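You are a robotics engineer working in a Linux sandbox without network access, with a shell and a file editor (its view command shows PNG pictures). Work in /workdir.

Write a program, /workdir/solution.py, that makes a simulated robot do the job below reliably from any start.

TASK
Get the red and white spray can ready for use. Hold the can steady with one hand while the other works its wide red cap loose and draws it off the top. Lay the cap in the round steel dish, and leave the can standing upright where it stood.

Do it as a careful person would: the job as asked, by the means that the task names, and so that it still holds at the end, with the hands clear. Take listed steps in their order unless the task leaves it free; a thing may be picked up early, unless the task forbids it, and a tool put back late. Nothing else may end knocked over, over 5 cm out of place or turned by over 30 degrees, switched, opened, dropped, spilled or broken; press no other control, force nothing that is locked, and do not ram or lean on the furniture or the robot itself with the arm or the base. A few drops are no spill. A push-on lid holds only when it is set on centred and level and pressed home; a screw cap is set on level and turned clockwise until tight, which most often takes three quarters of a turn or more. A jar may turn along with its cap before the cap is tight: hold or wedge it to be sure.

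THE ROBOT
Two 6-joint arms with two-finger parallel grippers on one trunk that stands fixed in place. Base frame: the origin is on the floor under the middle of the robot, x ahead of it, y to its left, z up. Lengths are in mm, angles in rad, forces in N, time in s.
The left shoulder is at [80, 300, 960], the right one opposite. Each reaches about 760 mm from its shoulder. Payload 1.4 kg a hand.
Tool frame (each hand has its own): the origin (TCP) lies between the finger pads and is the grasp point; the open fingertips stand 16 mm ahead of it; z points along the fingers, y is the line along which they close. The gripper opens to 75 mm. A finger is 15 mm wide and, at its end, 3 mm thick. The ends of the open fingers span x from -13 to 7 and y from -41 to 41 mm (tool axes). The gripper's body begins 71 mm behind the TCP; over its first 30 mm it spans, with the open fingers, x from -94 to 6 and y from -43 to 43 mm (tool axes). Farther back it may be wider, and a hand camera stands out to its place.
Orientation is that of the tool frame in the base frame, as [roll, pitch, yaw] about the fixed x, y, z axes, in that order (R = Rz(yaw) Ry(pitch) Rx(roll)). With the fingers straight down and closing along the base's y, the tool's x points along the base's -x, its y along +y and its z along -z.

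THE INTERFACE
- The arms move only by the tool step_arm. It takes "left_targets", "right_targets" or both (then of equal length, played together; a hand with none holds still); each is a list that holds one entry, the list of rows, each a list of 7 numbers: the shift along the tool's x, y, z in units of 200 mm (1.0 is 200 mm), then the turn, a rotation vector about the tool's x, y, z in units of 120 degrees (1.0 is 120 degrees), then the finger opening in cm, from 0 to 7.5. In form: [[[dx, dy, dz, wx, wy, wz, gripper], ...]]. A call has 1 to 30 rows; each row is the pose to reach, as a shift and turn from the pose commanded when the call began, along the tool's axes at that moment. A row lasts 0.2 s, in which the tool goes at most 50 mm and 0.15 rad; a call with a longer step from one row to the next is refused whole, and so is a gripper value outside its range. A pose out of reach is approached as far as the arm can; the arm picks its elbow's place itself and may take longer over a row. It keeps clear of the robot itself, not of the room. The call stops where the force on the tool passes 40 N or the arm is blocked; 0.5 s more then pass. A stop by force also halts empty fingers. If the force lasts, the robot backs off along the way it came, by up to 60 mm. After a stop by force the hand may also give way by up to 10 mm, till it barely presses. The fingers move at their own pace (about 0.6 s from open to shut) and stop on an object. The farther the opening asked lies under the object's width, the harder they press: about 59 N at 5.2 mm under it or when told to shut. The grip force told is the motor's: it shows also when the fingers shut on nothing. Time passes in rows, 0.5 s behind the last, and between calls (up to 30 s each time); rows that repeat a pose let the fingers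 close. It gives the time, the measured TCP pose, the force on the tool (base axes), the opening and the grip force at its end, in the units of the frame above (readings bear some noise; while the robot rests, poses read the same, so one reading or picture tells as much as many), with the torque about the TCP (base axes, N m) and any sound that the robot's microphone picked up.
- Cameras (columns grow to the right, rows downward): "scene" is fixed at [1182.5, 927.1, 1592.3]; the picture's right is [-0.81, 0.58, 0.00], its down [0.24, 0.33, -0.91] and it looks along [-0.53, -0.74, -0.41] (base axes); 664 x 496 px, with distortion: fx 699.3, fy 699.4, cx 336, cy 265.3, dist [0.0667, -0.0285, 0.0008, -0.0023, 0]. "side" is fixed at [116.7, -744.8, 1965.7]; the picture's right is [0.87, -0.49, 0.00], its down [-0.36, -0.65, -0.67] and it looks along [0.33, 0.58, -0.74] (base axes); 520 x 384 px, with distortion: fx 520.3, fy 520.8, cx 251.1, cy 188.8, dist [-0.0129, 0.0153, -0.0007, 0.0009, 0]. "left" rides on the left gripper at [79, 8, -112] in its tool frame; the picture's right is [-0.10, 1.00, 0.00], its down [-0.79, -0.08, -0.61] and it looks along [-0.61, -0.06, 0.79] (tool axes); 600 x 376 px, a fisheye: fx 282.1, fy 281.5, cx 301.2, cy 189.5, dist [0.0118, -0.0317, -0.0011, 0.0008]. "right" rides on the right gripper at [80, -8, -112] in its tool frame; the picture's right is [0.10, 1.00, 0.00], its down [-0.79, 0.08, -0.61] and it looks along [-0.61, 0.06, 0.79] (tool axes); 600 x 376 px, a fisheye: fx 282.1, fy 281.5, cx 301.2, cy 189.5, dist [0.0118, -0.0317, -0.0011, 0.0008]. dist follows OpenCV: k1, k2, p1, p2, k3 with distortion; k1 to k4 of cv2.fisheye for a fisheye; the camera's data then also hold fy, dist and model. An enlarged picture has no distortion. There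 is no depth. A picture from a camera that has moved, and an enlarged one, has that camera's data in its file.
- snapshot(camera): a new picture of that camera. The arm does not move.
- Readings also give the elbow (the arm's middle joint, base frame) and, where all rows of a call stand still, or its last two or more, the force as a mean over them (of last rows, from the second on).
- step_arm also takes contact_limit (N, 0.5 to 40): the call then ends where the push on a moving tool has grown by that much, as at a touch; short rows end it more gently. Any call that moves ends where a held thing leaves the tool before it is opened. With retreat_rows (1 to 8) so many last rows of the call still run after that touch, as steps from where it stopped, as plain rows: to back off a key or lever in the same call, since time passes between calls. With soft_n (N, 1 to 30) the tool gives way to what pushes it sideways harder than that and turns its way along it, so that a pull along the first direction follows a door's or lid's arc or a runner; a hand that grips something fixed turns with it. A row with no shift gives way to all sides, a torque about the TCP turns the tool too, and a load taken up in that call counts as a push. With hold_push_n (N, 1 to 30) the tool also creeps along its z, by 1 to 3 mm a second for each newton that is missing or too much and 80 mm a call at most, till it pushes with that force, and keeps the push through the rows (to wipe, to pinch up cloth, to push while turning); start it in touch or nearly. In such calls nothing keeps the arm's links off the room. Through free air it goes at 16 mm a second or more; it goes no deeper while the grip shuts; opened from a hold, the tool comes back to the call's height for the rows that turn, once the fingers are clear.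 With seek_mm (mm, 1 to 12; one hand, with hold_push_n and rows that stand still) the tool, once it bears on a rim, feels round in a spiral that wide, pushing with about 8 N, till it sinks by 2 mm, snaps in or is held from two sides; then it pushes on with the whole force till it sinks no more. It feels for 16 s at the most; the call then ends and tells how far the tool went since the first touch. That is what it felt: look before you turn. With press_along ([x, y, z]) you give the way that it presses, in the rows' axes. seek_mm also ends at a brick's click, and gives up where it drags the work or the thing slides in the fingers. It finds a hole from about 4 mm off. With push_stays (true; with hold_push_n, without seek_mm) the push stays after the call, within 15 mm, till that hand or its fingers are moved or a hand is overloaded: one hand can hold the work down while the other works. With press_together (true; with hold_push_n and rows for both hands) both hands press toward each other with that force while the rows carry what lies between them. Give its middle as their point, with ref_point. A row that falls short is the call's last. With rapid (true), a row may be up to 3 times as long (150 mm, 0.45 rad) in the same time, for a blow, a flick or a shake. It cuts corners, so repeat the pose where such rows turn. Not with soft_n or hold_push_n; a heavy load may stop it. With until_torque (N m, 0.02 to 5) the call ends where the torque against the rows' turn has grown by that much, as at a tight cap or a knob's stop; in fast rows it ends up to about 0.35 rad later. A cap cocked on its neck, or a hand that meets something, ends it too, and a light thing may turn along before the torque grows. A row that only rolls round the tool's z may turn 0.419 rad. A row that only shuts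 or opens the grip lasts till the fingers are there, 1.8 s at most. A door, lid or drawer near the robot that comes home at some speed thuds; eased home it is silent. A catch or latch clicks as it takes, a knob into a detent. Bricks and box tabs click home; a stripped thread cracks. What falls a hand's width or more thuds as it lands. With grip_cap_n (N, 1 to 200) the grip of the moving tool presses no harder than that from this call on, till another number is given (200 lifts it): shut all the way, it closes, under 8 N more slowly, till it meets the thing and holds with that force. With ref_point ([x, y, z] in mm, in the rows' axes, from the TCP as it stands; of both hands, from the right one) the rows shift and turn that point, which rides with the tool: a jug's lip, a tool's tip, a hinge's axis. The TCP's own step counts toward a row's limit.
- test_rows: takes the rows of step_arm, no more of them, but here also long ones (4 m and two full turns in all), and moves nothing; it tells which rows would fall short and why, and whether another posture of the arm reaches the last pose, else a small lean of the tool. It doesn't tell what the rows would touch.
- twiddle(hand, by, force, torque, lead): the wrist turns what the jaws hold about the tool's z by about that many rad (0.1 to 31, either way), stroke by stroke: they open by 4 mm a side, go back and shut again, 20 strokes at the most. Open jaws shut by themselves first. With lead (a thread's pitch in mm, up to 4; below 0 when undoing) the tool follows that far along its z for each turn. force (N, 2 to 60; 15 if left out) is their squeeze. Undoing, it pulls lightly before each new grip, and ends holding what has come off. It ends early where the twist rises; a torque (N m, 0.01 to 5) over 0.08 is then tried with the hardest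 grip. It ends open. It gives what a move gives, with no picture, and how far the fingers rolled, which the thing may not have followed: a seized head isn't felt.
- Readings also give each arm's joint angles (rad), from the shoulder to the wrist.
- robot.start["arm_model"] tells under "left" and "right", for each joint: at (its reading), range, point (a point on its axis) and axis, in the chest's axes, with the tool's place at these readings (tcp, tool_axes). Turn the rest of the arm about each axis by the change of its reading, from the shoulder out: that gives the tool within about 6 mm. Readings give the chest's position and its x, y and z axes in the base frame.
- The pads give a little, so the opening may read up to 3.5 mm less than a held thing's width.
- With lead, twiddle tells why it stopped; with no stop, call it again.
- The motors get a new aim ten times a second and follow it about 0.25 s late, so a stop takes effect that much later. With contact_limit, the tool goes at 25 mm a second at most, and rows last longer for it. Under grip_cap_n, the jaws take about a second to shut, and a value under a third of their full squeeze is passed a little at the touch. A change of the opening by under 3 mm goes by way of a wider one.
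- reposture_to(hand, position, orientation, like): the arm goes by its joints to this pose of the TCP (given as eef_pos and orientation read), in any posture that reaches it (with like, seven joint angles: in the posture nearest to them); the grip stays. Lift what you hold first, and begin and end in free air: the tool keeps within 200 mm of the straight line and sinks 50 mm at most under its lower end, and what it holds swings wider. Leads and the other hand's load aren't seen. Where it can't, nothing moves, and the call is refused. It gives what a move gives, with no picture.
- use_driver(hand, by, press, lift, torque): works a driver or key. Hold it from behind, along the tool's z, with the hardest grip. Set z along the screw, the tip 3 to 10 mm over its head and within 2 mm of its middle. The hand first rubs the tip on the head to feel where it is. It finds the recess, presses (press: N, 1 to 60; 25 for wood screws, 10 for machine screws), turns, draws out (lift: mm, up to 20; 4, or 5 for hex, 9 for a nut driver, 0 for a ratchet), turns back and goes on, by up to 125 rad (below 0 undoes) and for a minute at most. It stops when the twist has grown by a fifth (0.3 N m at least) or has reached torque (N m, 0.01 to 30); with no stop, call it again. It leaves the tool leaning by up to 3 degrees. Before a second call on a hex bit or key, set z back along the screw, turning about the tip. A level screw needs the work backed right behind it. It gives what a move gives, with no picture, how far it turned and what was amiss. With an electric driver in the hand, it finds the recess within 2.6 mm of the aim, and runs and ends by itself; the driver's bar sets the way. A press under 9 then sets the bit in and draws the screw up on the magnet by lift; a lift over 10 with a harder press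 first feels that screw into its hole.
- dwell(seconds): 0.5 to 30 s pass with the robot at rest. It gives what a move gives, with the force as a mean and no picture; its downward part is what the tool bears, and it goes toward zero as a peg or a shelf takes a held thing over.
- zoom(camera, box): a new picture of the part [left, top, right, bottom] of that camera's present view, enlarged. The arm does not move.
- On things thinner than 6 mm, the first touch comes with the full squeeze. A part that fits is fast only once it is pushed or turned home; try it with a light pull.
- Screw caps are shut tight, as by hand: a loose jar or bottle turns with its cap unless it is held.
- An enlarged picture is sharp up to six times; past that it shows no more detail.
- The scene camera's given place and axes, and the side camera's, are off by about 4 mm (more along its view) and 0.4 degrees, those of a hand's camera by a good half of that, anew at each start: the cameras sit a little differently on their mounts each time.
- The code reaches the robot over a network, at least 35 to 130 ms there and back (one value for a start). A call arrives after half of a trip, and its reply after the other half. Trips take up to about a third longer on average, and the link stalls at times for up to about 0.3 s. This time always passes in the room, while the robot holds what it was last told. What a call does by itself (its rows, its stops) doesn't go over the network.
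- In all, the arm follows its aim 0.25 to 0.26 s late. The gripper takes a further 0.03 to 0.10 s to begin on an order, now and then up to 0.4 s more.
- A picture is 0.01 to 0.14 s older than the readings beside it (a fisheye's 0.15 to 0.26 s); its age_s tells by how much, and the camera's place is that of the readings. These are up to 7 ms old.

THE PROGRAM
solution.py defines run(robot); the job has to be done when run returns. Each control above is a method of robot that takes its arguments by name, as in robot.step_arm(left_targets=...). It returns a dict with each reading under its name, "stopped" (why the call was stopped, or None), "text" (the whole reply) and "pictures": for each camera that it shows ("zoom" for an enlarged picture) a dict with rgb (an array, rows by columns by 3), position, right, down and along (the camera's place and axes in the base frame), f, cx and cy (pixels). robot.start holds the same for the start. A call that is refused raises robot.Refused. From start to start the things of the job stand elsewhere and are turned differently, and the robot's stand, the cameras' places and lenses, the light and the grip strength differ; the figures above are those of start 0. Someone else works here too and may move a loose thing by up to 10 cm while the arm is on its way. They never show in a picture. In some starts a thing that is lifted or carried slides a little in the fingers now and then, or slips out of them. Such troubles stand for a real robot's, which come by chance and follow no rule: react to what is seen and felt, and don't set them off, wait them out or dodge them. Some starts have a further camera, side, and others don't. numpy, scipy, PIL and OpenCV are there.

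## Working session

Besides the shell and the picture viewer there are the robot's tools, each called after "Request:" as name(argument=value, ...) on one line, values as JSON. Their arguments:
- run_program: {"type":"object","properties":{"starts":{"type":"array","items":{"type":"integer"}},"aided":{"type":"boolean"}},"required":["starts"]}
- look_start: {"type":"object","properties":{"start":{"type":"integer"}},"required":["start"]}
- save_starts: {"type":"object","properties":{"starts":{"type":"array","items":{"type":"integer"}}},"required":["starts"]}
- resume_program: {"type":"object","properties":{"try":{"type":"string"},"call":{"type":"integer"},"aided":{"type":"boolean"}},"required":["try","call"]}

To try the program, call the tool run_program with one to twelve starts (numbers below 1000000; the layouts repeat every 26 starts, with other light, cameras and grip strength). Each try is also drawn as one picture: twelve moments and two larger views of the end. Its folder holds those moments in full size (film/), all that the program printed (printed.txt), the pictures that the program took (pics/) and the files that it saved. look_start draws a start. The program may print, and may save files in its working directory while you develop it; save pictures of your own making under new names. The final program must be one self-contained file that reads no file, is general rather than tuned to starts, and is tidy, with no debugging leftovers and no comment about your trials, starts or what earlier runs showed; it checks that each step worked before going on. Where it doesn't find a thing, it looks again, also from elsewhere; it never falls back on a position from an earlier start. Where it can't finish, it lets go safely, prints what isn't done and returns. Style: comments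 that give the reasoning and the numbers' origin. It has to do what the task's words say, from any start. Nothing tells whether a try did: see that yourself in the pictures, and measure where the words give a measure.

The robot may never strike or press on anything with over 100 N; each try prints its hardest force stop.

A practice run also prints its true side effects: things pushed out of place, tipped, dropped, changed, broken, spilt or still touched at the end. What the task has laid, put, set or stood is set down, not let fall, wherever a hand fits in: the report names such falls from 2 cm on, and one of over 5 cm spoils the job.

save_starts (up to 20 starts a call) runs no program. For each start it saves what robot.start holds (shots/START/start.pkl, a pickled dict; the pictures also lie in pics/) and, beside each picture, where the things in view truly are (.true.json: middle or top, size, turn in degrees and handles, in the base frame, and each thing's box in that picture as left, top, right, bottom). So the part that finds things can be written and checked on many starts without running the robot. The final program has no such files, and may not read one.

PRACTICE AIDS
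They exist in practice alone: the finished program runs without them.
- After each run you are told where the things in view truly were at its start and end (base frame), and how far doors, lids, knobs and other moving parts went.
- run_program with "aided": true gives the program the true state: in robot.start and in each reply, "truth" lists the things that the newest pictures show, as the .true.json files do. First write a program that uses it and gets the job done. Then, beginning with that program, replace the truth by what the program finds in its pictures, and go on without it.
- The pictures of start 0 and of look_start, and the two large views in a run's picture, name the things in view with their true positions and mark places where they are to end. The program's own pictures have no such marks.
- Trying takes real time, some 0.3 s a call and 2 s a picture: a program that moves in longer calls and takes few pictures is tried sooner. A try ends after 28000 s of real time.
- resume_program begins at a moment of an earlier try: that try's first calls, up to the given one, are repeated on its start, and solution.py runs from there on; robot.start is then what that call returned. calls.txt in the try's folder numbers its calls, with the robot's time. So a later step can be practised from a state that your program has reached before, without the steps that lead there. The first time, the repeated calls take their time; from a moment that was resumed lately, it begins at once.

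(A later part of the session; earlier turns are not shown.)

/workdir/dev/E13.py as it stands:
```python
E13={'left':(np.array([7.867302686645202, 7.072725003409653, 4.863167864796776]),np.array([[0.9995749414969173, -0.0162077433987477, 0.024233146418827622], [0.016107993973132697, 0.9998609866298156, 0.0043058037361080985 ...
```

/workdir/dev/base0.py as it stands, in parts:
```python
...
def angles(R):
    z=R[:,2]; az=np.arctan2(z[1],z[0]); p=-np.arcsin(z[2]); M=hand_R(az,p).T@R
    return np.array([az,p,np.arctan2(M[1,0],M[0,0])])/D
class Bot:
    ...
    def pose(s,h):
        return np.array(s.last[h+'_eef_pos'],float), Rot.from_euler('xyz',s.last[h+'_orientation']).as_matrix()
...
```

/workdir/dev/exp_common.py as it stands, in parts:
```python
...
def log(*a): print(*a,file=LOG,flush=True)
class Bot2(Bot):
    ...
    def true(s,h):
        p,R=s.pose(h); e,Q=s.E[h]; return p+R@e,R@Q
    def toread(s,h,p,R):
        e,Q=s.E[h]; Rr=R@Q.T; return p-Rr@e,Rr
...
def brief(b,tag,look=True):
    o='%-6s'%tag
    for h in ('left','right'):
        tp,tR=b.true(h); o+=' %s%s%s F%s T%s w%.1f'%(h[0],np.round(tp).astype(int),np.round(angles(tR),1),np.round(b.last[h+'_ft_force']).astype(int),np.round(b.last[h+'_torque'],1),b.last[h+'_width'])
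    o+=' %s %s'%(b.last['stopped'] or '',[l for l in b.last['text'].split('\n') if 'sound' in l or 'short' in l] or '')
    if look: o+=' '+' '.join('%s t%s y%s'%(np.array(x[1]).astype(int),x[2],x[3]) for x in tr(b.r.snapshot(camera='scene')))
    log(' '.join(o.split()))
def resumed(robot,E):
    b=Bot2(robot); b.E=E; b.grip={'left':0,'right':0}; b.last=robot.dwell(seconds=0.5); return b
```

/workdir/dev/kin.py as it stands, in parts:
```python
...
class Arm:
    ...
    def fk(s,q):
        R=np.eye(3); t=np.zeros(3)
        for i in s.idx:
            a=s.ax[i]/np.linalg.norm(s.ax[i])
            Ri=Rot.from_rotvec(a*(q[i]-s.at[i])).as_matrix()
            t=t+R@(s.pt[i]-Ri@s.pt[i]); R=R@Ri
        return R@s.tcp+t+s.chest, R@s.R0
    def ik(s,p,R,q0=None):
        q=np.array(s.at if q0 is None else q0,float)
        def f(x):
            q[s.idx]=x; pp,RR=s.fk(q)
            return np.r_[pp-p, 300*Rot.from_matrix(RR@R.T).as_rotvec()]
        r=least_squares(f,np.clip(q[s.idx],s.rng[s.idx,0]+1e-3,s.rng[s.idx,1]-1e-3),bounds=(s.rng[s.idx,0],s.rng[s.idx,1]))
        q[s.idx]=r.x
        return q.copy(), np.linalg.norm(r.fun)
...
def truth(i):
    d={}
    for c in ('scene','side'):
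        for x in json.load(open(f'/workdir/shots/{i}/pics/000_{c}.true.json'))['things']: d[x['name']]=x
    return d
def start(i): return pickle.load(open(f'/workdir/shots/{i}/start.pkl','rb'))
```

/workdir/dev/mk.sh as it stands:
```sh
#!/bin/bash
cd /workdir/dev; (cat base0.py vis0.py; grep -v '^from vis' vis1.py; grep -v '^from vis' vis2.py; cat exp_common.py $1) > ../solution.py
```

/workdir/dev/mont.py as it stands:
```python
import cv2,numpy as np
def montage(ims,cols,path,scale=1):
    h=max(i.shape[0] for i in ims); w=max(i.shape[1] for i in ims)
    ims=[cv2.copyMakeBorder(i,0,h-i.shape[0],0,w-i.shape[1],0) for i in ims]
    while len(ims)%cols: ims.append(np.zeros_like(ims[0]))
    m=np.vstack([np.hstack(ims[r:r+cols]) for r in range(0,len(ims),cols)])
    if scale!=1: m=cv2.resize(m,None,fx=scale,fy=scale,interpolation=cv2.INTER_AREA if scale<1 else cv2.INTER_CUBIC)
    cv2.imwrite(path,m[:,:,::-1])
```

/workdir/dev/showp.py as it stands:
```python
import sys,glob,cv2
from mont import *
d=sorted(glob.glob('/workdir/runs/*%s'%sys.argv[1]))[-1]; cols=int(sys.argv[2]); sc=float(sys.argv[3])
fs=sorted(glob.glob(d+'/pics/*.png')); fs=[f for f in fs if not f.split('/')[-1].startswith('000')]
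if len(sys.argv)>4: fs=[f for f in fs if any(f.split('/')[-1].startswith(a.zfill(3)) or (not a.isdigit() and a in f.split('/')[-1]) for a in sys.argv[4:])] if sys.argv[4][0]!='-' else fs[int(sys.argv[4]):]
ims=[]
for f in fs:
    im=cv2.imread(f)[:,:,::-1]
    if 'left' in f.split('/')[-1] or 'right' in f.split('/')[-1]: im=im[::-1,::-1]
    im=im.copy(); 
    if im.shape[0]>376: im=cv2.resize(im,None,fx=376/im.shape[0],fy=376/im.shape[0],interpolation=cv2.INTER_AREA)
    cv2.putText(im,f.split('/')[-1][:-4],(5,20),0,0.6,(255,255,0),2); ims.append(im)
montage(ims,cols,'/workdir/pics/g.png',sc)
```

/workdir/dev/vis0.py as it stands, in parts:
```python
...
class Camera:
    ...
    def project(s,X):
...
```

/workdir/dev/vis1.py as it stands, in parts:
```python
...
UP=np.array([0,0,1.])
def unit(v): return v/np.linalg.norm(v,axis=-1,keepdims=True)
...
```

```bash
cd /workdir/runs/006_start13; tail -22 log.txt | cut -c1-230; python3 -c "
import pickle
s=pickle.load(open('/workdir/shots/0/start.pkl','rb'))
print(s['text'][:1500]); print(s['arm_model']['left'])"
```

```text
pull     t=40.0 r p [591.  -67.1 979.1] [29.5 10.4  0.2] F [-3.1, -2.1, -0.3] T [0.03, 0.08, -0.03] w 64.8 51.6  
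[('penetrat', [591.0, -70.0, 1021.0], 0, 41.0), ('lid', [591.0, -70.0, 1093.0], 0, 41.0)]
pull     t=41.4 l p [ 591.8  -65.  1102. ] [-49.5  17.9   0. ] F [-5.5, 4.5, -6.6] T [-0.03, -0.3, -0.03] w 64.8 50.6  
pull     t=41.4 r p [590.6 -66.9 979.2] [29.5 10.4  0.2] F [-3.0, -1.7, -0.1] T [-0.01, 0.02, -0.03] w 64.8 50.8  
pull     t=42.6 l p [ 592.   -64.7 1102.1] [-49.4  18.4  -0.1] F [-6.1, 4.2, -6.6] T [-0.06, -0.35, 0.01] w 64.8 51.1  
pull     t=42.6 r p [590.5 -66.7 979.2] [29.7 10.3  0.2] F [-3.8, -0.8, 0.6] T [0.01, 0.07, -0.09] w 64.8 50.8  
[('penetrat', [591.0, -69.0, 1021.0], 0, 41.0), ('lid', [591.0, -69.0, 1093.0], 0, 41.0)]
pull     t=44.0 l p [ 592.1  -63.9 1102.2] [-49.5  19.3  -0.3] F [-13.5, 7.6, -10.0] T [-0.1, -0.49, 0.11] w 64.8 50.1  
pull     t=44.0 r p [590.4 -66.  979. ] [29.6 10.3  0.3] F [-2.6, -2.2, 1.1] T [-0.09, 0.36, -0.07] w 64.8 51.1  
pull     t=45.3 l p [ 591.9  -63.5 1102.6] [-49.4  19.8  -0.4] F [-6.4, 4.8, -7.0] T [-0.1, -0.31, -0.03] w 64.8 50.4  
pull     t=45.3 r p [590.3 -65.7 979.1] [29.7 10.3  0.3] F [-3.3, -1.0, 1.7] T [0.01, 0.07, -0.05] w 64.8 51.2  
[('penetrat', [590.0, -68.0, 1021.0], 1, 41.0), ('lid', [591.0, -68.0, 1093.0], 1, 41.0)]
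pull     t=46.7 l p [ 591.7  -62.9 1103. ] [-49.4  20.5  -0.5] F [-5.8, 4.6, -7.8] T [-0.01, -0.36, 0.03] w 64.8 50.1  
pull     t=46.7 r p [590.1 -65.3 979.5] [29.7 10.3  0.3] F [-2.8, -1.0, 0.8] T [-0.06, 0.19, -0.09] w 64.8 51.3  
pull     t=47.9 l p [ 591.9  -62.1 1103.2] [-49.2  21.3  -0.6] F [-7.6, 4.9, -10.0] T [-0.03, -0.38, 0.06] w 64.8 50.2  
pull     t=47.9 r p [589.9 -64.9 979.6] [29.8 10.3  0.3] F [-2.1, -0.6, 0.7] T [-0.06, 0.22, -0.05] w 64.8 50.9  
[('penetrat', [590.0, -67.0, 1021.0], 1, 41.0), ('lid', [591.0, -67.0, 1093.0], 1, 41.0)]
pull     t=49.3 l p [ 591.9  -61.3 1103.9] [-49.1  21.9  -0.7] F [-6.1, 4.2, -9.3] T [0.04, -0.36, 0.09] w 64.8 50.6  
pull     t=49.3 r p [590.1 -64.7 980. ] [29.8 10.2  0.3] F [-2.4, -0.6, 2.0] T [-0.07, 0.24, -0.05] w 64.8 50.6  
pull     t=50.6 l p [ 592.   -60.5 1106.2] [-48.9  22.5  -0.7] F [-6.1, 4.2, -10.4] T [0.02, -0.44, 0.02] w 64.8 50.6  
pull     t=50.6 r p [590.6 -63.8 981.8] [29.9  9.7  0.3] F [-1.9, -0.6, 1.3] T [-0.07, 0.32, -0.06] w 64.8 50.7  
[('penetrat', [590.0, -65.0, 1024.0], 1, 41.0), ('lid', [591.0, -65.0, 1096.0], 1, 41.0)]
time: 0.0
left_eef_pos: [397.5, 297.8, 885.2]
left_orientation: [-3.136, 0.004, 3.131]
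left_ft_force: [0.0, -0.6, 0.2]
left_torque: [0.0, 0.04, -0.02]
left_width: 75.0
left_grasp_force: 0.0
left_joint angles: [0.005, 0.466, 0.0, 1.627, 1.045, 1.566, -0.005]
left_elbow: [198.9, 299.0, 1196.2]
right_eef_pos: [398.1, -300.3, 884.5]
right_orientation: [-3.136, 0.004, -3.133]
right_ft_force: [0.0, -0.1, 0.7]
right_torque: [0.0, -0.01, 0.0]
right_width: 75.0
right_grasp_force: 0.0
right_joint angles: [0.002, 0.468, 0.0, 1.627, 1.042, 1.576, -0.005]
right_elbow: [199.0, -300.0, 1195.9]
chest position: [-0.1, -0.1, 960.0]
chest axes: [[1.0, 0.0, 0.0], [0.0, 1.0, 0.0], [0.0, 0.0, 1.0]]
{'at': [0.00454, 0.46653, 0.0, 1.6263, 1.04615, 1.56608, -0.00559], 'range': [[-2.58309, 3.01942], [-1.53589, 2.05949], [0.0, 0.0], [0.03491, 3.05433], [-1.53589, 1.53589], [0.03491, 3.10669], [-2.05949, 2.05949]], 'point': [[60.0, 300.0, -40.9], [80.0, 299.9, 0.0], [80.0, 299.9, 0.0], [198.7, 299.3, 235.8], [441.0, 298.2, 165.6], [480.7, 298.1, 91.7], [441.3, 298.1, 56.3]], 'axis': [[0.0, 0.0, -1.0], [0.0046, 1.0, 0.0], [0.0, 0.0, 0.0], [0.0046, 1.0, 0.0], [0.0046, 1.0, 0.0], [1.0, -0.0046, 0.0026], [-0.0026, 0.0048, 1.0]], 'slides': [False, False, False, False, False, False, False], 'tcp': [397.6, 297.9, -74.8], 'tool_axes': [[-0.9999, 0.0102, -0.0026], [0.0102, 0.9999, -0.0048], [0.0026, -0.0048, -1.0]]}
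```

View /workdir/runs/008_start13/film.png

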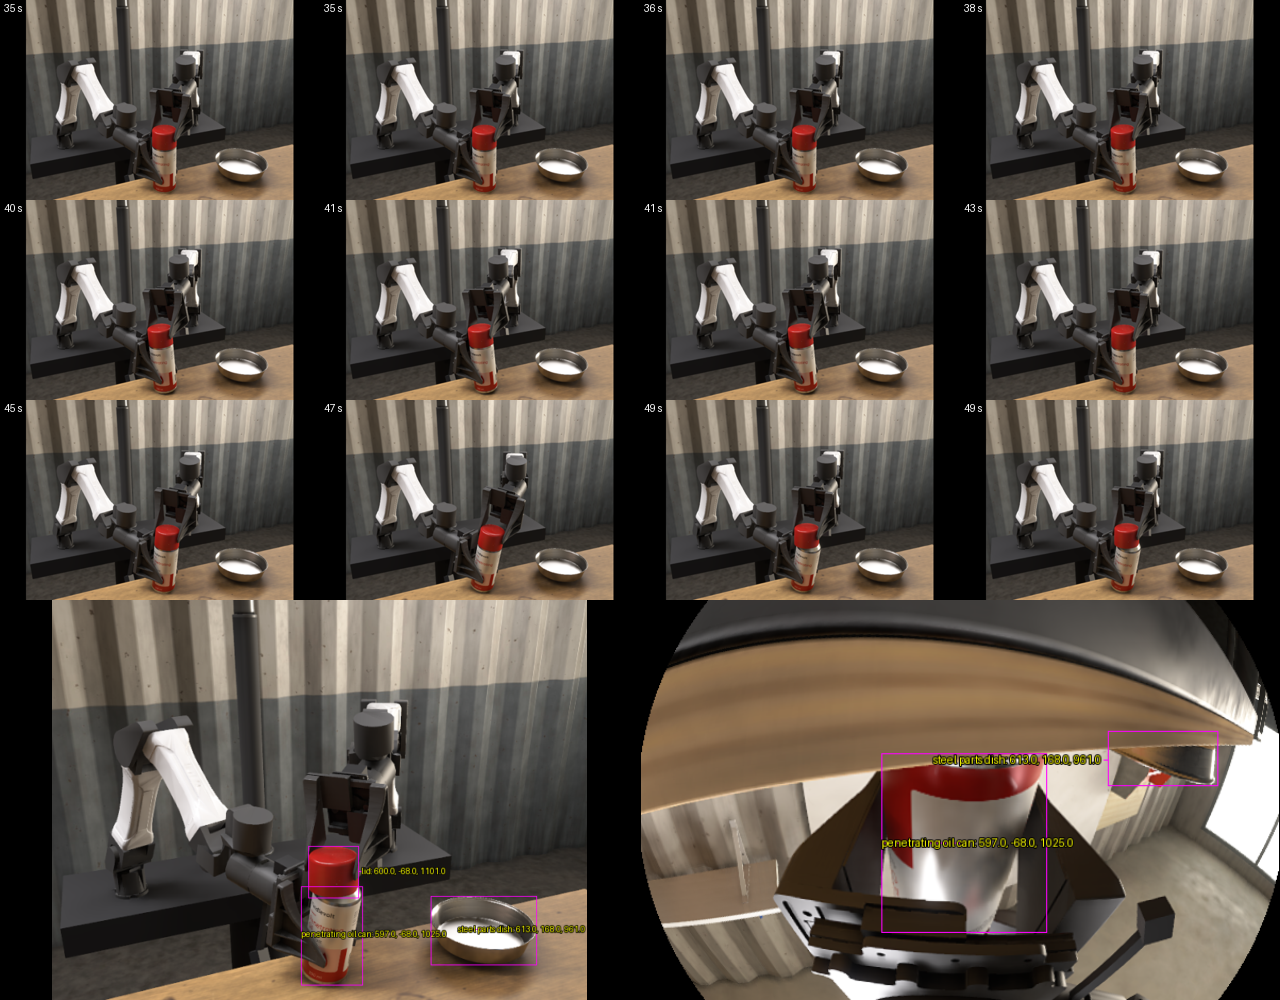

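```bash
cd /workdir/dev; cat > cmdbot.py <<'EOF'
class Aim:
    def __init__(s,b):
        s.b=b; s.c={h:b.true(h) for h in ('left','right')}; s.t={h:b.true(h) for h in ('left','right')}
    def send(s,new,n=3,hold=1,**kw):
        t={}
        for h,(p,R) in new.items():
            p0,R0=s.b.toread(h,*s.c[h]); p1,R1=s.b.toread(h,p,R)
            d=R0.T@(p1-p0); w=Rot.from_matrix(R0.T@R1).as_rotvec()
            rows=[list(d*k/n/200)+list(w*k/n/(120*D))+[s.b.grip[h]] for k in range(1,n+1)]
            t[h+'_targets']=[rows+[rows[-1]]*hold]; s.c[h]=(p,R)
        s.b.last=s.b.r.step_arm(**t,**kw)
    def corr(s,h,dz,gp=0.0,gr=0.7,w=(0,0,0),pitch=0):
        p,R=s.b.true(h); tp,tR=s.t[h]; pc,Rc=s.c[h]
        e=(tp-p)*gp; e[2]=dz
        ew=Rot.from_matrix(tR@R.T).as_rotvec()*gr+np.array(w)+R[:,1]*pitch*D
        return pc+e,Rot.from_rotvec(ew).as_matrix()@Rc
    def off(s):
        o=''
        for h in s.c:
            o+=' %s%s%s'%(h[0],np.round(s.c[h][0]-s.t[h][0]).astype(int),np.round(angles(s.c[h][1])-angles(s.t[h][1])).astype(int))
        return ' '.join(o.split())
EOF
cat > e2.py <<'EOF'
def run(robot):
    b=resumed(robot,E13); brief(b,'start'); a=Aim(b)
    for i in range(14):
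        a.send({'left':a.corr('left',12,gp=0.3,pitch=-1.5),'right':a.corr('right',-10,gp=0.3,pitch=1.2)})
        log(a.off()); brief(b,'p%d'%i)
        if b.true('left')[0][2]>1125 or b.last['stopped']: break
    print(open('log.txt').read())
EOF
./mk.sh "E13.py cmdbot.py e2.py"
```

```text
(no output)
```

Request:
resume_program(try="006_start13", call=34, aided=true)

```text
start 13: the program ran to its end; ended at 46 s after 14 calls; force stops 0; side effects: spray lubricant is still touched; spray lubricant/cap is still touched; picture: runs/009_start13/film.png
truly, at the start (base frame, mm): penetrating oil can middle [588.0, -67.0, 1021.0], turned 42.0 degrees; parts dish top [613.0, 168.0, 954.0], turned 5.0 degrees; steel parts dish middle [613.0, 168.0, 961.0], turned 5.0 degrees; lid middle [588.0, -67.0, 1093.0], turned 42.0 degrees
truly, at the end (base frame, mm): penetrating oil can middle [598.0, -63.0, 1021.0], turned 41.0 degrees; parts dish top [613.0, 168.0, 954.0], turned 5.0 degrees; lid middle [592.0, -80.0, 1128.0], turned 39.0 degrees; steel parts dish middle [613.0, 168.0, 961.0], turned 5.0 degrees; broad plastic scraper middle [826.0, -2.0, 942.0], turned -87.0 degrees; orange flat screwdriver middle [830.0, -202.0, 953.0], turned -86.0 degrees; shaft handwheel middle [950.0, -153.0, 1019.0], turned to -0.0 degrees (shut 0.0, open 360.0); hex cover bolt middle [896.0, -382.0, 1037.0], turned to 0.0 degrees (shut 0.0, open 180.0); black combination spanner middle [826.0, -434.0, 942.0], turned -84.0 degrees
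truly, parts that move: shaft handwheel turns from 0 (shut) to 360 (open) degrees: -0 at the start, -0 to -0 on the way, -0 at the end; hex cover bolt turns from 0 (shut) to 180 (open) degrees: 0 at the start, 0 to 0 on the way, 0 at the end
start l[ 592 -66 1101][-49.6 14.9 0.5] F[-2 3 0] T[ 0. 0. -0.] w64.8 r[591 -68 979][29.6 10.4 0.1] F[-4 -2 0] T[0.1 0.1 0. ] w64.8 [ 591 -70 1021] t0 y41.0 [ 590 -71 1093] t0 y41.0
l[ 0 0 12][ 0 -1 0] r[ 0 0 -10][0 1 0]
p0 l[ 592 -66 1102][-49.6 14.9 0.4] F[-3 3 -2] T[-0. -0.2 -0.1] w64.8 r[591 -67 978][29.6 10.3 0. ] F[-3 -2 3] T[-0.1 0.4 0.1] w64.8 [ 591 -70 1021] t0 y41.0 [ 591 -70 1093] t0 y41.0
l[ 0 0 24][ 0 -3 0] r[ 0 0 -20][0 2 0]
p1 l[ 593 -65 1102][-49.3 15. 0.5] F[-1 2 -3] T[-0. -0.2 -0.2] w64.8 r[592 -66 978][29.7 10.1 -0. ] F[-4 -3 4] T[-0.1 0.4 0.2] w64.8 [ 592 -69 1021] t0 y41.0 [ 592 -69 1093] t0 y41.0
l[ 0 -1 36][ 0 -5 0] r[ 0 -1 -30][0 4 0]
p2 l[ 594 -62 1103][-48.9 15.1 0.6] F[-3 2 -6] T[ 0. -0.3 -0. ] w64.8 r[594 -64 978][30.1 9.9 -0. ] F[-5 -3 5] T[0. 0.3 0.1] w64.8 [ 594 -67 1021] t0 y42.0 [ 593 -67 1093] t0 y42.0
l[-1 -2 48][-1 -6 0] r[ -1 -2 -40][0 5 0]
p3 l[ 595 -62 1103][-48.8 15.2 0.5] F[ 0 1 -5] T[ 0.2 -0.3 -0. ] w64.8 r[595 -63 977][30. 9.7 -0.1] F[-6 -3 5] T[-0. 0.2 0.1] w64.8 [ 595 -66 1021] t0 y42.0 [ 594 -66 1093] t0 y42.0
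l[-2 -3 60][-1 -8 0] r[ -3 -3 -50][-1 7 0]
p4 l[ 597 -60 1104][-48.7 15.2 0.4] F[-4 4 -8] T[ 0.2 -0.4 -0.1] w64.8 r[597 -61 977][29.9 9.5 -0.3] F[-6 -3 6] T[-0. 0.3 0.2] w64.8 [ 596 -64 1021] t0 y42.0 [ 596 -64 1093] t0 y42.0
l[-4 -5 72][ -2 -10 0] r[ -4 -5 -60][-1 9 0]
p5 l[ 594 -73 1137][-51. 9.4 -0.1] F[ 1 0 -3] T[0.1 0. 0. ] w64.8 r[599 -61 976][29.7 9.6 -0.1] F[-6 -1 6] T[0. 0.2 0.1] w64.8 [ 598 -63 1021] t0 y41.0 [ 592 -80 1128] t7 y39.0
```

```bash
cd /workdir/runs; ls; ls 005*/ 005*/pics | head -60; cat 005*/log.txt | cut -c1-200 | head -40
```

```text
003_start36
004_start0
004_start13
004_start14
004_start16
004_start18
004_start19
004_start2
004_start21
004_start27
004_start36
004_start5
004_start7
005_start13
006_start13
007_start13
008_start13
009_start13
005_start13/:
calls.txt
film
film.png
log.txt
pics
printed.txt
s01_right.pkl
s02_right.pkl
s03_right.pkl
s04_right.pkl
s05_right.pkl
s06_left.pkl
s07_left.pkl
s08_left.pkl
s09_left.pkl
s10_left.pkl
solution.py

005_start13/pics:
000_left.json
000_left.png
000_right.json
000_right.png
000_scene.json
000_scene.png
000_side.json
000_side.png
005_right.json
005_right.png
008_right.json
008_right.png
014_right.json
014_right.png
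020_right.json
020_right.png
022_right.json
022_right.png
025_left.json
025_left.png
030_left.json
030_left.png
036_left.json
036_left.png
043_left.json
043_left.png
046_left.json
046_left.png
047_scene.json
047_scene.png
048_side.json
048_side.png
far      t=6.9 r p [ 526.1 -183.5 1064.1] [61.2 17.9 -0.7] F [-4.3, 0.5, -2.4] T [-0.02, -0.04, -0.04] w 74.9 0.2  
look right q 0.88 e [ 6.  -1.5 -0.3] rot [ 0.  -0.3 -0.1]
far      t=6.9 r p [ 526.5 -186.1 1058.5] [61.2 17.7 -0.8] F [-4.3, 0.5, -2.4] T [-0.02, -0.04, -0.04] w 74.9 0.2  
o70      t=9.8 r p [ 555.6 -128.5 1021.4] [61.7 13.8 -0.1] F [0.0, -0.5, 1.8] T [0.01, 0.04, 0.06] w 74.9 0.0  
look right q 0.96 e [ 3.8 -1.  -0. ] rot [ 0.1  1.4 -0.2]
o70      t=9.8 r p [ 555.5 -127.6 1023.5] [61.7 15.5 -0.3] F [0.0, -0.5, 1.8] T [0.01, 0.04, 0.06] w 74.9 0.0  
o38      t=14.4 r p [ 571.4 -100.5 1023.7] [61.9 13.9 -0.3] F [0.2, -1.1, 0.8] T [0.0, -0.01, 0.07] w 74.9 0.1  
look right q 0.93 e [ 4.7 -1.2  0.2] rot [ 0.1  0.9 -0.3]
o38      t=14.4 r p [ 571.6 -100.5 1022.8] [61.9 13.3 -0.3] F [0.2, -1.1, 0.8] T [0.0, -0.01, 0.07] w 74.9 0.1  
o38      t=17.9 r p [ 570.1 -100.6 1021.4] [62.1 14.   0.3] F [-2.8, -1.2, -0.9] T [0.03, 0.02, 0.04] w 74.9 0.0  
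in       t=19.6 r p [ 591.1  -63.1 1024.3] [61.6 13.8 -0.8] F [-9.9, -1.3, -2.5] T [0.04, -0.08, -0.06] w 74.9 0.0  
shut     t=21.2 l p [ 415.3  300.8 1133.2] [ 0.3 19.8 -0. ] F [1.6, -0.3, 2.0] T [-0.04, 0.08, -0.02] w 74.9 0.1  
shut     t=21.2 r p [ 590.4  -62.3 1024.3] [61.7 14.1 -0.6] F [-2.9, -0.6, 0.1] T [-0.05, 0.02, -0.02] w 64.8 50.9  
far      t=24.2 l p [ 528.2   50.7 1144.4] [-61.3  18.6   0.5] F [-4.7, 1.3, -2.8] T [-0.03, -0.09, 0.04] w 74.9 0.1  
look left q 0.83 e [ 5.9 12.3 11.3] rot [ 0.   1.8 -0. ]
far      t=24.2 l p [ 543.3   48.8 1135.3] [-61.3  20.4   0.5] F [-4.7, 1.3, -2.8] T [-0.03, -0.09, 0.04] w 74.9 0.1  
o70      t=29.1 l p [ 556.2   -5.6 1097.3] [-62.   15.1  -0.3] F [3.0, -0.5, 1.5] T [0.02, 0.03, -0.02] w 74.9 0.0  
look left q 0.85 e [6.1 9.8 9. ] rot [ 0.1  2.5 -0.3]
o70      t=29.1 l p [ 552.9   -4.8 1097.6] [-62.   15.7  -0.6] F [3.0, -0.5, 1.5] T [0.02, 0.03, -0.02] w 74.9 0.0  
o38      t=33.8 l p [ 570.9  -33.6 1102.6] [-62.1  14.4   0.2] F [-1.1, 4.4, 3.2] T [0.03, 0.15, -0.23] w 74.9 0.0  
look left q 0.84 e [ 9.2  8.6 -5.9] rot [ 0.1  1.5 -0.2]
o38      t=33.8 l p [ 562.8  -20.7 1102.7] [-62.1  13.4   0.3] F [-1.1, 4.4, 3.2] T [0.03, 0.15, -0.23] w 74.9 0.0  
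o38      t=38.3 l p [ 571.4  -33.2 1103.1] [-61.8  15.    0.2] F [-7.6, 9.8, 3.0] T [-0.08, 0.17, -0.38] w 74.9 0.1  
in       t=40.0 l p [ 588.8  -59.4 1103.3] [-62.5  15.4  -0.3] F [-11.6, 15.8, 1.2] T [-0.15, 0.02, -0.64] w 74.9 0.1  
shut     t=41.8 l p [ 600.5  -62.2 1108.7] [-58.7  13.8   2. ] F [-7.3, 9.9, 3.1] T [0.01, 0.13, -0.01] w 0.0 37.9  
shut     t=41.8 r p [ 617.8 -105.  1024.4] [51.9 14.4 -0.6] F [0.2, -8.1, 0.3] T [0.56, 0.37, 0.01] w 64.8 50.9  
[('penetrat', [617.0, -114.0, 1021.0], 0, 31.0), ('lid', [625.0, -116.0, 1098.0], 12, 24.0)]
```

```bash
cd /workdir/dev; python3 -c "
from kin import *
for i in range(26):
    T=truth(i); c=np.array(T['lid']['centre']); 
    d=np.array(T['steel parts dish']['centre']) if 'steel parts dish' in T else np.array(T['parts dish'].get('centre',T['parts dish'].get('top')))
    e=T['orange flat screwdriver']['centre'][0]-300 if 'orange flat screwdriver' in T else np.nan
    print(i,c[:2],d[:2],'edge',e,'from edge',c[0]-e,d[0]-e,'dL %.0f dR %.0f dishL %.0f gap %.0f'%(np.hypot(c[0]-60,c[1]-300),np.hypot(c[0]-60,c[1]+300),np.hypot(d[0]-60,d[1]-300),np.hypot(*(c-d)[:2])))
"
```

```text
0 [ 635. -134.] [675. 209.] edge nan from edge nan nan dL 720 dR 598 dishL 622 gap 345
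1 [684. -67.] [645. 185.] edge 530.0 from edge 154.0 115.0 dL 724 dR 666 dishL 596 gap 255
2 [520. -81.] [618. 107.] edge nan from edge nan nan dL 597 dR 509 dishL 590 gap 212
3 [ 676. -162.] [613.  65.] edge nan from edge nan nan dL 770 dR 631 dishL 601 gap 236
4 [ 591. -250.] [625. 156.] edge nan from edge nan nan dL 765 dR 533 dishL 583 gap 407
5 [ 565. -143.] [627. 146.] edge nan from edge nan nan dL 672 dR 529 dishL 588 gap 296
6 [ 524. -246.] [570.  34.] edge nan from edge nan nan dL 717 dR 467 dishL 575 gap 284
7 [522. -40.] [567. 197.] edge nan from edge nan nan dL 574 dR 530 dishL 517 gap 241
8 [ 607. -279.] [662.  73.] edge 530.0 from edge 77.0 132.0 dL 797 dR 547 dishL 643 gap 356
9 [ 620. -186.] [687. 134.] edge nan from edge nan nan dL 741 dR 571 dishL 649 gap 327
10 [663. -79.] [635. 119.] edge nan from edge nan nan dL 712 dR 642 dishL 603 gap 200
11 [ 658. -119.] [617. 156.] edge 530.0 from edge 128.0 87.0 dL 730 dR 625 dishL 575 gap 278
12 [ 550. -197.] [562. -16.] edge nan from edge nan nan dL 698 dR 501 dishL 593 gap 181
13 [588. -67.] [613. 168.] edge nan from edge nan nan dL 643 dR 577 dishL 569 gap 236
14 [ 597. -222.] [595. -56.] edge nan from edge nan nan dL 749 dR 543 dishL 643 gap 166
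15 [568. -92.] [612. 197.] edge nan from edge nan nan dL 642 dR 549 dishL 562 gap 292
16 [624. -28.] [631. 122.] edge nan from edge nan nan dL 652 dR 626 dishL 598 gap 150
17 [536. -84.] [620.  85.] edge nan from edge nan nan dL 612 dR 523 dishL 600 gap 189
18 [601. -96.] [631. 147.] edge 530.0 from edge 71.0 101.0 dL 670 dR 578 dishL 591 gap 245
19 [621. -98.] [688. 132.] edge nan from edge nan nan dL 688 dR 596 dishL 650 gap 240
20 [ 649. -210.] [744. -34.] edge nan from edge nan nan dL 779 dR 596 dishL 761 gap 200
21 [603. -39.] [695. 106.] edge nan from edge nan nan dL 640 dR 602 dishL 664 gap 172
22 [ 613. -160.] [618. 214.] edge nan from edge nan nan dL 719 dR 570 dishL 565 gap 374
23 [720. -77.] [611.  95.] edge nan from edge nan nan dL 760 dR 697 dishL 588 gap 204
24 [ 637. -246.] [633. 151.] edge 530.0 from edge 107.0 103.0 dL 794 dR 580 dishL 592 gap 397
25 [627. -90.] [688. 126.] edge nan from edge nan nan dL 688 dR 605 dishL 652 gap 224
```

```bash
cd /workdir/dev; python3 showp.py 005_start13 2 1.2 30 36 43 47
```

```text
(no output)
```

View /workdir/pics/g.png

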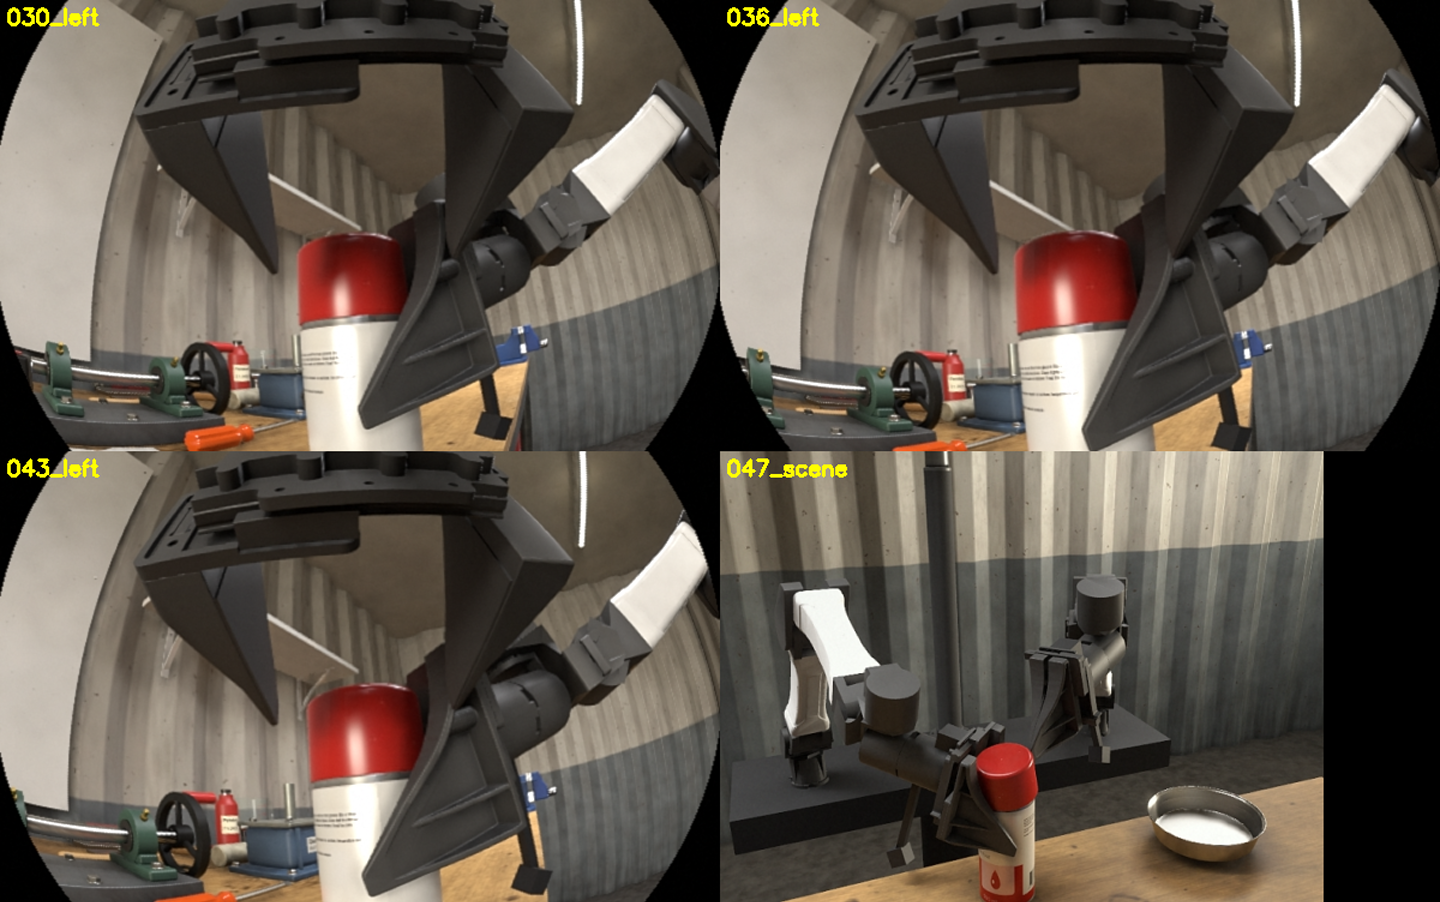

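```bash
cd /workdir/dev; cat > e2.py <<'EOF'
def run(robot):
    b=resumed(robot,E13); a=Aim(b); rec=[]
    def note():
        r=robot.dwell(seconds=0.5)
        rec.append({h:(b.toread(h,*a.c[h]),r[h+'_joint angles'],r[h+'_ft_force'],r[h+'_torque'],b.pose(h)) for h in a.c})
    note(); rng=np.random.default_rng(0)
    for i in range(24):
        new={}
        for h in a.c:
            p,R=a.t[h]; new[h]=(p+rng.uniform(-1,1,3)*[10,10,15]+[0,0,-25],Rot.from_rotvec(rng.uniform(-1,1,3)*4*D).as_matrix()@R)
        a.send(new,n=3,hold=1); note()
    pickle.dump(rec,open('rec.pkl','wb')); brief(b,'end'); print(open('log.txt').read())
EOF
./mk.sh "E13.py cmdbot.py e2.py"
```

```text
(no output)
```

Request:
resume_program(try="006_start13", call=34, aided=true)

```text
start 13: the program ran to its end; ended at 99 s after 51 calls; force stops 0; side effects: spray lubricant is still touched; spray lubricant/cap is still touched; picture: runs/010_start13/film.png
truly, at the start (base frame, mm): penetrating oil can middle [588.0, -67.0, 1021.0], turned 42.0 degrees; parts dish top [613.0, 168.0, 954.0], turned 5.0 degrees; steel parts dish middle [613.0, 168.0, 961.0], turned 5.0 degrees; lid middle [588.0, -67.0, 1093.0], turned 42.0 degrees
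truly, at the end (base frame, mm): penetrating oil can middle [603.0, -61.0, 1022.0], turned 45.0 degrees; parts dish top [613.0, 168.0, 954.0], turned 5.0 degrees; lid middle [602.0, -68.0, 1098.0], turned 42.0 degrees; steel parts dish middle [613.0, 168.0, 961.0], turned 5.0 degrees; broad plastic scraper middle [826.0, -2.0, 942.0], turned -87.0 degrees; orange flat screwdriver middle [830.0, -202.0, 953.0], turned -86.0 degrees; shaft handwheel middle [950.0, -153.0, 1019.0], turned to -0.0 degrees (shut 0.0, open 360.0); hex cover bolt middle [896.0, -382.0, 1037.0], turned to 0.0 degrees (shut 0.0, open 180.0); black combination spanner middle [826.0, -434.0, 942.0], turned -84.0 degrees
truly, parts that move: shaft handwheel turns from 0 (shut) to 360 (open) degrees: -0 at the start, -0 to -0 on the way, -0 at the end; hex cover bolt turns from 0 (shut) to 180 (open) degrees: 0 at the start, 0 to 0 on the way, 0 at the end
end l[ 604 -65 1105][-46. 14.9 3.7] F[-6 5 -2] T[-0.1 -0.1 -0. ] w64.8 r[603 -60 979][32.9 5.1 0.2] F[ 6 2 -1] T[ 0.2 -0.2 0.1] w64.8 [ 603 -61 1022] t2 y45.0 [ 602 -68 1098] t9 y42.0
```

```bash
cd /workdir/dev; cat > k1.py <<'EOF'
from kin import *
st=start(13); rec=pickle.load(open('/workdir/runs/010_start13/rec.pkl','rb'))
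np.set_printoptions(precision=3,suppress=True,linewidth=150)
for h in ('left','right'):
    A=Arm(st,h); DQ=[];TAU=[]
    for r in rec:
        (pc,Rc),q,F,T,(p,R)=r[h]; q=np.array(q)
        qm,_=A.ik(p,R,q); qc,_=A.ik(pc,Rc,q)
        J=[]
        for i in A.idx:
            qq=qm.copy(); qq[i]+=1e-4; p1,R1=A.fk(qq); p0,R0=A.fk(qm)
            J.append(np.r_[(p1-p0)/1000,Rot.from_matrix(R1@R0.T).as_rotvec()]/1e-4)
        DQ.append((qc-qm)[A.idx]); TAU.append(-np.array(J)@np.r_[F,T])
    DQ=np.array(DQ);TAU=np.array(TAU); print(h,'qm-q',qm-q)
    for j in range(6):
        k,c=np.polyfit(DQ[:,j],TAU[:,j],1); print(j,'k %.1f c %.2f res %.3f range %.3f'%(k,c,np.std(TAU[:,j]-k*DQ[:,j]-c),np.ptp(DQ[:,j])))
EOF
python3 k1.py
```

```text
left qm-q [-0.001  0.001  0.    -0.002  0.003  0.     0.   ]
0 k 89.3 c 0.36 res 0.396 range 0.027
1 k 18.7 c 1.07 res 0.853 range 0.046
2 k 88.5 c -0.02 res 0.505 range 0.046
3 k 12.3 c -0.30 res 0.835 range 0.104
4 k 2.6 c -0.09 res 0.282 range 0.076
5 k 8.8 c 0.06 res 0.092 range 0.060
right qm-q [ 0.001 -0.     0.     0.001 -0.     0.     0.001]
0 k 73.4 c 0.45 res 0.307 range 0.024
1 k 71.7 c 0.63 res 0.477 range 0.046
2 k 74.2 c -0.04 res 0.411 range 0.042
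3 k -1.0 c 0.59 res 0.353 range 0.096
4 k 2.4 c -0.03 res 0.140 range 0.076
5 k 9.0 c -0.03 res 0.056 range 0.096
```

```bash
cd /workdir/dev; cat > comp.py <<'EOF'
KJ=np.array([80,80,80,40,10,10.])
def give(b,model,h,F):
    m=model[h]; q=b.last[h+'_joint angles']; R=np.eye(3); t=np.zeros(3); ax=[];pt=[]
    for i in (0,1,3,4,5,6):
        a=unit(np.array(m['axis'][i],float)); P=np.array(m['point'][i]); ax.append(R@a); pt.append(R@P+t)
        Ri=Rot.from_rotvec(a*(q[i]-m['at'][i])).as_matrix(); t=t+R@(P-Ri@P); R=R@Ri
    tcp=R@np.array(m['tcp'])+t; ax=np.array(ax); Jv=np.cross(ax,tcp-np.array(pt))/1000
    dq=Jv@F/KJ
    return Jv.T@dq*1000,ax.T@dq
EOF
python3 - <<'EOF'
import pickle
s=pickle.load(open('/workdir/shots/13/start.pkl','rb'))
open('/workdir/dev/M13.py','w').write('M13='+repr(s['arm_model'])+'\n')
EOF
cat > e2.py <<'EOF'
def run(robot):
    b=resumed(robot,E13); brief(b,'start'); a=Aim(b)
    G={'left':give(b,M13,'left',UP),'right':give(b,M13,'right',-UP)}; log(G)
    for F in range(2,24,2):
        a.send({h:(a.t[h][0]+G[h][0]*F,Rot.from_rotvec(G[h][1]*F).as_matrix()@a.t[h][1]) for h in G})
        log(a.off()); brief(b,'F%d'%F)
        if b.true('left')[0][2]>1115 or b.last['stopped']: break
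    print(open('log.txt').read())
EOF
./mk.sh "E13.py M13.py comp.py cmdbot.py e2.py"
```

```text
(no output)
```

Request:
resume_program(try="006_start13", call=34, aided=true)

```text
start 13: the program ran to its end; ended at 41 s after 8 calls; force stops 0; side effects: spray lubricant is still touched; spray lubricant/cap is still touched; picture: runs/011_start13/film.png
truly, at the start (base frame, mm): penetrating oil can middle [588.0, -67.0, 1021.0], turned 42.0 degrees; parts dish top [613.0, 168.0, 954.0], turned 5.0 degrees; steel parts dish middle [613.0, 168.0, 961.0], turned 5.0 degrees; lid middle [588.0, -67.0, 1093.0], turned 42.0 degrees
truly, at the end (base frame, mm): penetrating oil can middle [593.0, -69.0, 1021.0], turned 41.0 degrees; parts dish top [613.0, 168.0, 954.0], turned 5.0 degrees; lid middle [591.0, -73.0, 1125.0], turned 41.0 degrees; steel parts dish middle [613.0, 168.0, 961.0], turned 5.0 degrees; broad plastic scraper middle [826.0, -2.0, 942.0], turned -87.0 degrees; orange flat screwdriver middle [830.0, -202.0, 953.0], turned -86.0 degrees; shaft handwheel middle [950.0, -153.0, 1019.0], turned to -0.0 degrees (shut 0.0, open 360.0); black combination spanner middle [826.0, -434.0, 942.0], turned -84.0 degrees; hex cover bolt middle [896.0, -382.0, 1037.0], turned to 0.0 degrees (shut 0.0, open 180.0)
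truly, parts that move: shaft handwheel turns from 0 (shut) to 360 (open) degrees: -0 at the start, -0 to -0 on the way, -0 at the end; hex cover bolt turns from 0 (shut) to 180 (open) degrees: 0 at the start, 0 to 0 on the way, 0 at the end
start l[ 592 -66 1101][-49.6 14.9 0.5] F[-2 3 0] T[ 0. 0. -0.] w64.8 r[591 -68 979][29.6 10.4 0.1] F[-4 -2 0] T[0.1 0.1 0. ] w64.8 [ 591 -70 1021] t0 y41.0 [ 590 -71 1093] t0 y41.0
{'left': (array([-3.72288400e-01, -8.16535254e-03,  8.65401988e+00]), array([-0.00990446, -0.01610322, -0.00118735])), 'right': (array([-1.32930701, -0.5901905 , -7.71035576]), array([-0.00678958,  0.01696156, -0.00035697]))}
l[-1 0 17][ 0 -2 1] r[ -3 -1 -15][0 2 0]
F2 l[ 592 -66 1102][-49.5 14.9 0.6] F[-1 1 -1] T[-0. -0.1 -0.1] w64.8 r[591 -67 978][29.6 10.4 0.1] F[-1 -1 3] T[-0.1 0.3 0. ] w64.8 [ 591 -70 1021] t0 y41.0 [ 591 -70 1093] t0 y41.0
l[-1 0 35][ 0 -4 1] r[ -5 -2 -31][0 4 1]
F4 l[ 592 -65 1103][-49.5 14.9 0.8] F[-3 2 -5] T[-0.1 -0.2 0. ] w64.8 r[591 -67 978][29.6 10.1 0.1] F[-2 -2 5] T[-0.2 0.3 -0. ] w64.8 [ 591 -70 1021] t0 y41.0 [ 591 -70 1093] t0 y41.0
l[-2 0 52][ 0 -6 2] r[ -8 -4 -46][0 6 1]
F6 l[ 592 -68 1133][-49.4 10.8 1.9] F[-7 4 -6] T[ 0. -0.1 0. ] w64.8 r[593 -66 977][29.6 9.4 0. ] F[-5 -3 6] T[-0.1 0.3 -0. ] w64.8 [ 593 -69 1021] t0 y41.0 [ 591 -73 1125] t5 y41.0
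```

```bash
cd /workdir/dev; cat > t3.py <<'EOF'
from kin import *; from vis2 import *; from mont import *
import sys
ims=[]
for i in range(26):
    st=start(i); T=truth(i)
    d=T.get('steel parts dish') or T['parts dish']; d=np.array(d.get('centre',d.get('top')),float); d[2]=965
    cam=Camera(st['pictures'][sys.argv[1]]); uv,_=cam.project(d[None]); u,v=uv[0]
    k=cam.f[0]/np.linalg.norm(d-cam.pos)
    M=np.array([[k/0.9,0,u-110*k/0.9],[0,k/0.9,v-80*k/0.9]])
    im=cv2.warpAffine(cam.rgb.astype(np.uint8),M,(220,160),flags=cv2.INTER_CUBIC|cv2.WARP_INVERSE_MAP)
    cv2.putText(im,str(i),(3,14),0,0.5,(255,255,0),1); ims.append(im)
montage(ims,7,'/workdir/pics/g_%s.png'%sys.argv[1],1)
EOF
python3 t3.py scene; python3 t3.py side; python3 -c "
import cv2,numpy as np
cv2.imwrite('/workdir/pics/g.png',np.vstack([cv2.imread('/workdir/pics/g_scene.png'),cv2.imread('/workdir/pics/g_side.png')]))"
```

```text
(no output)
```

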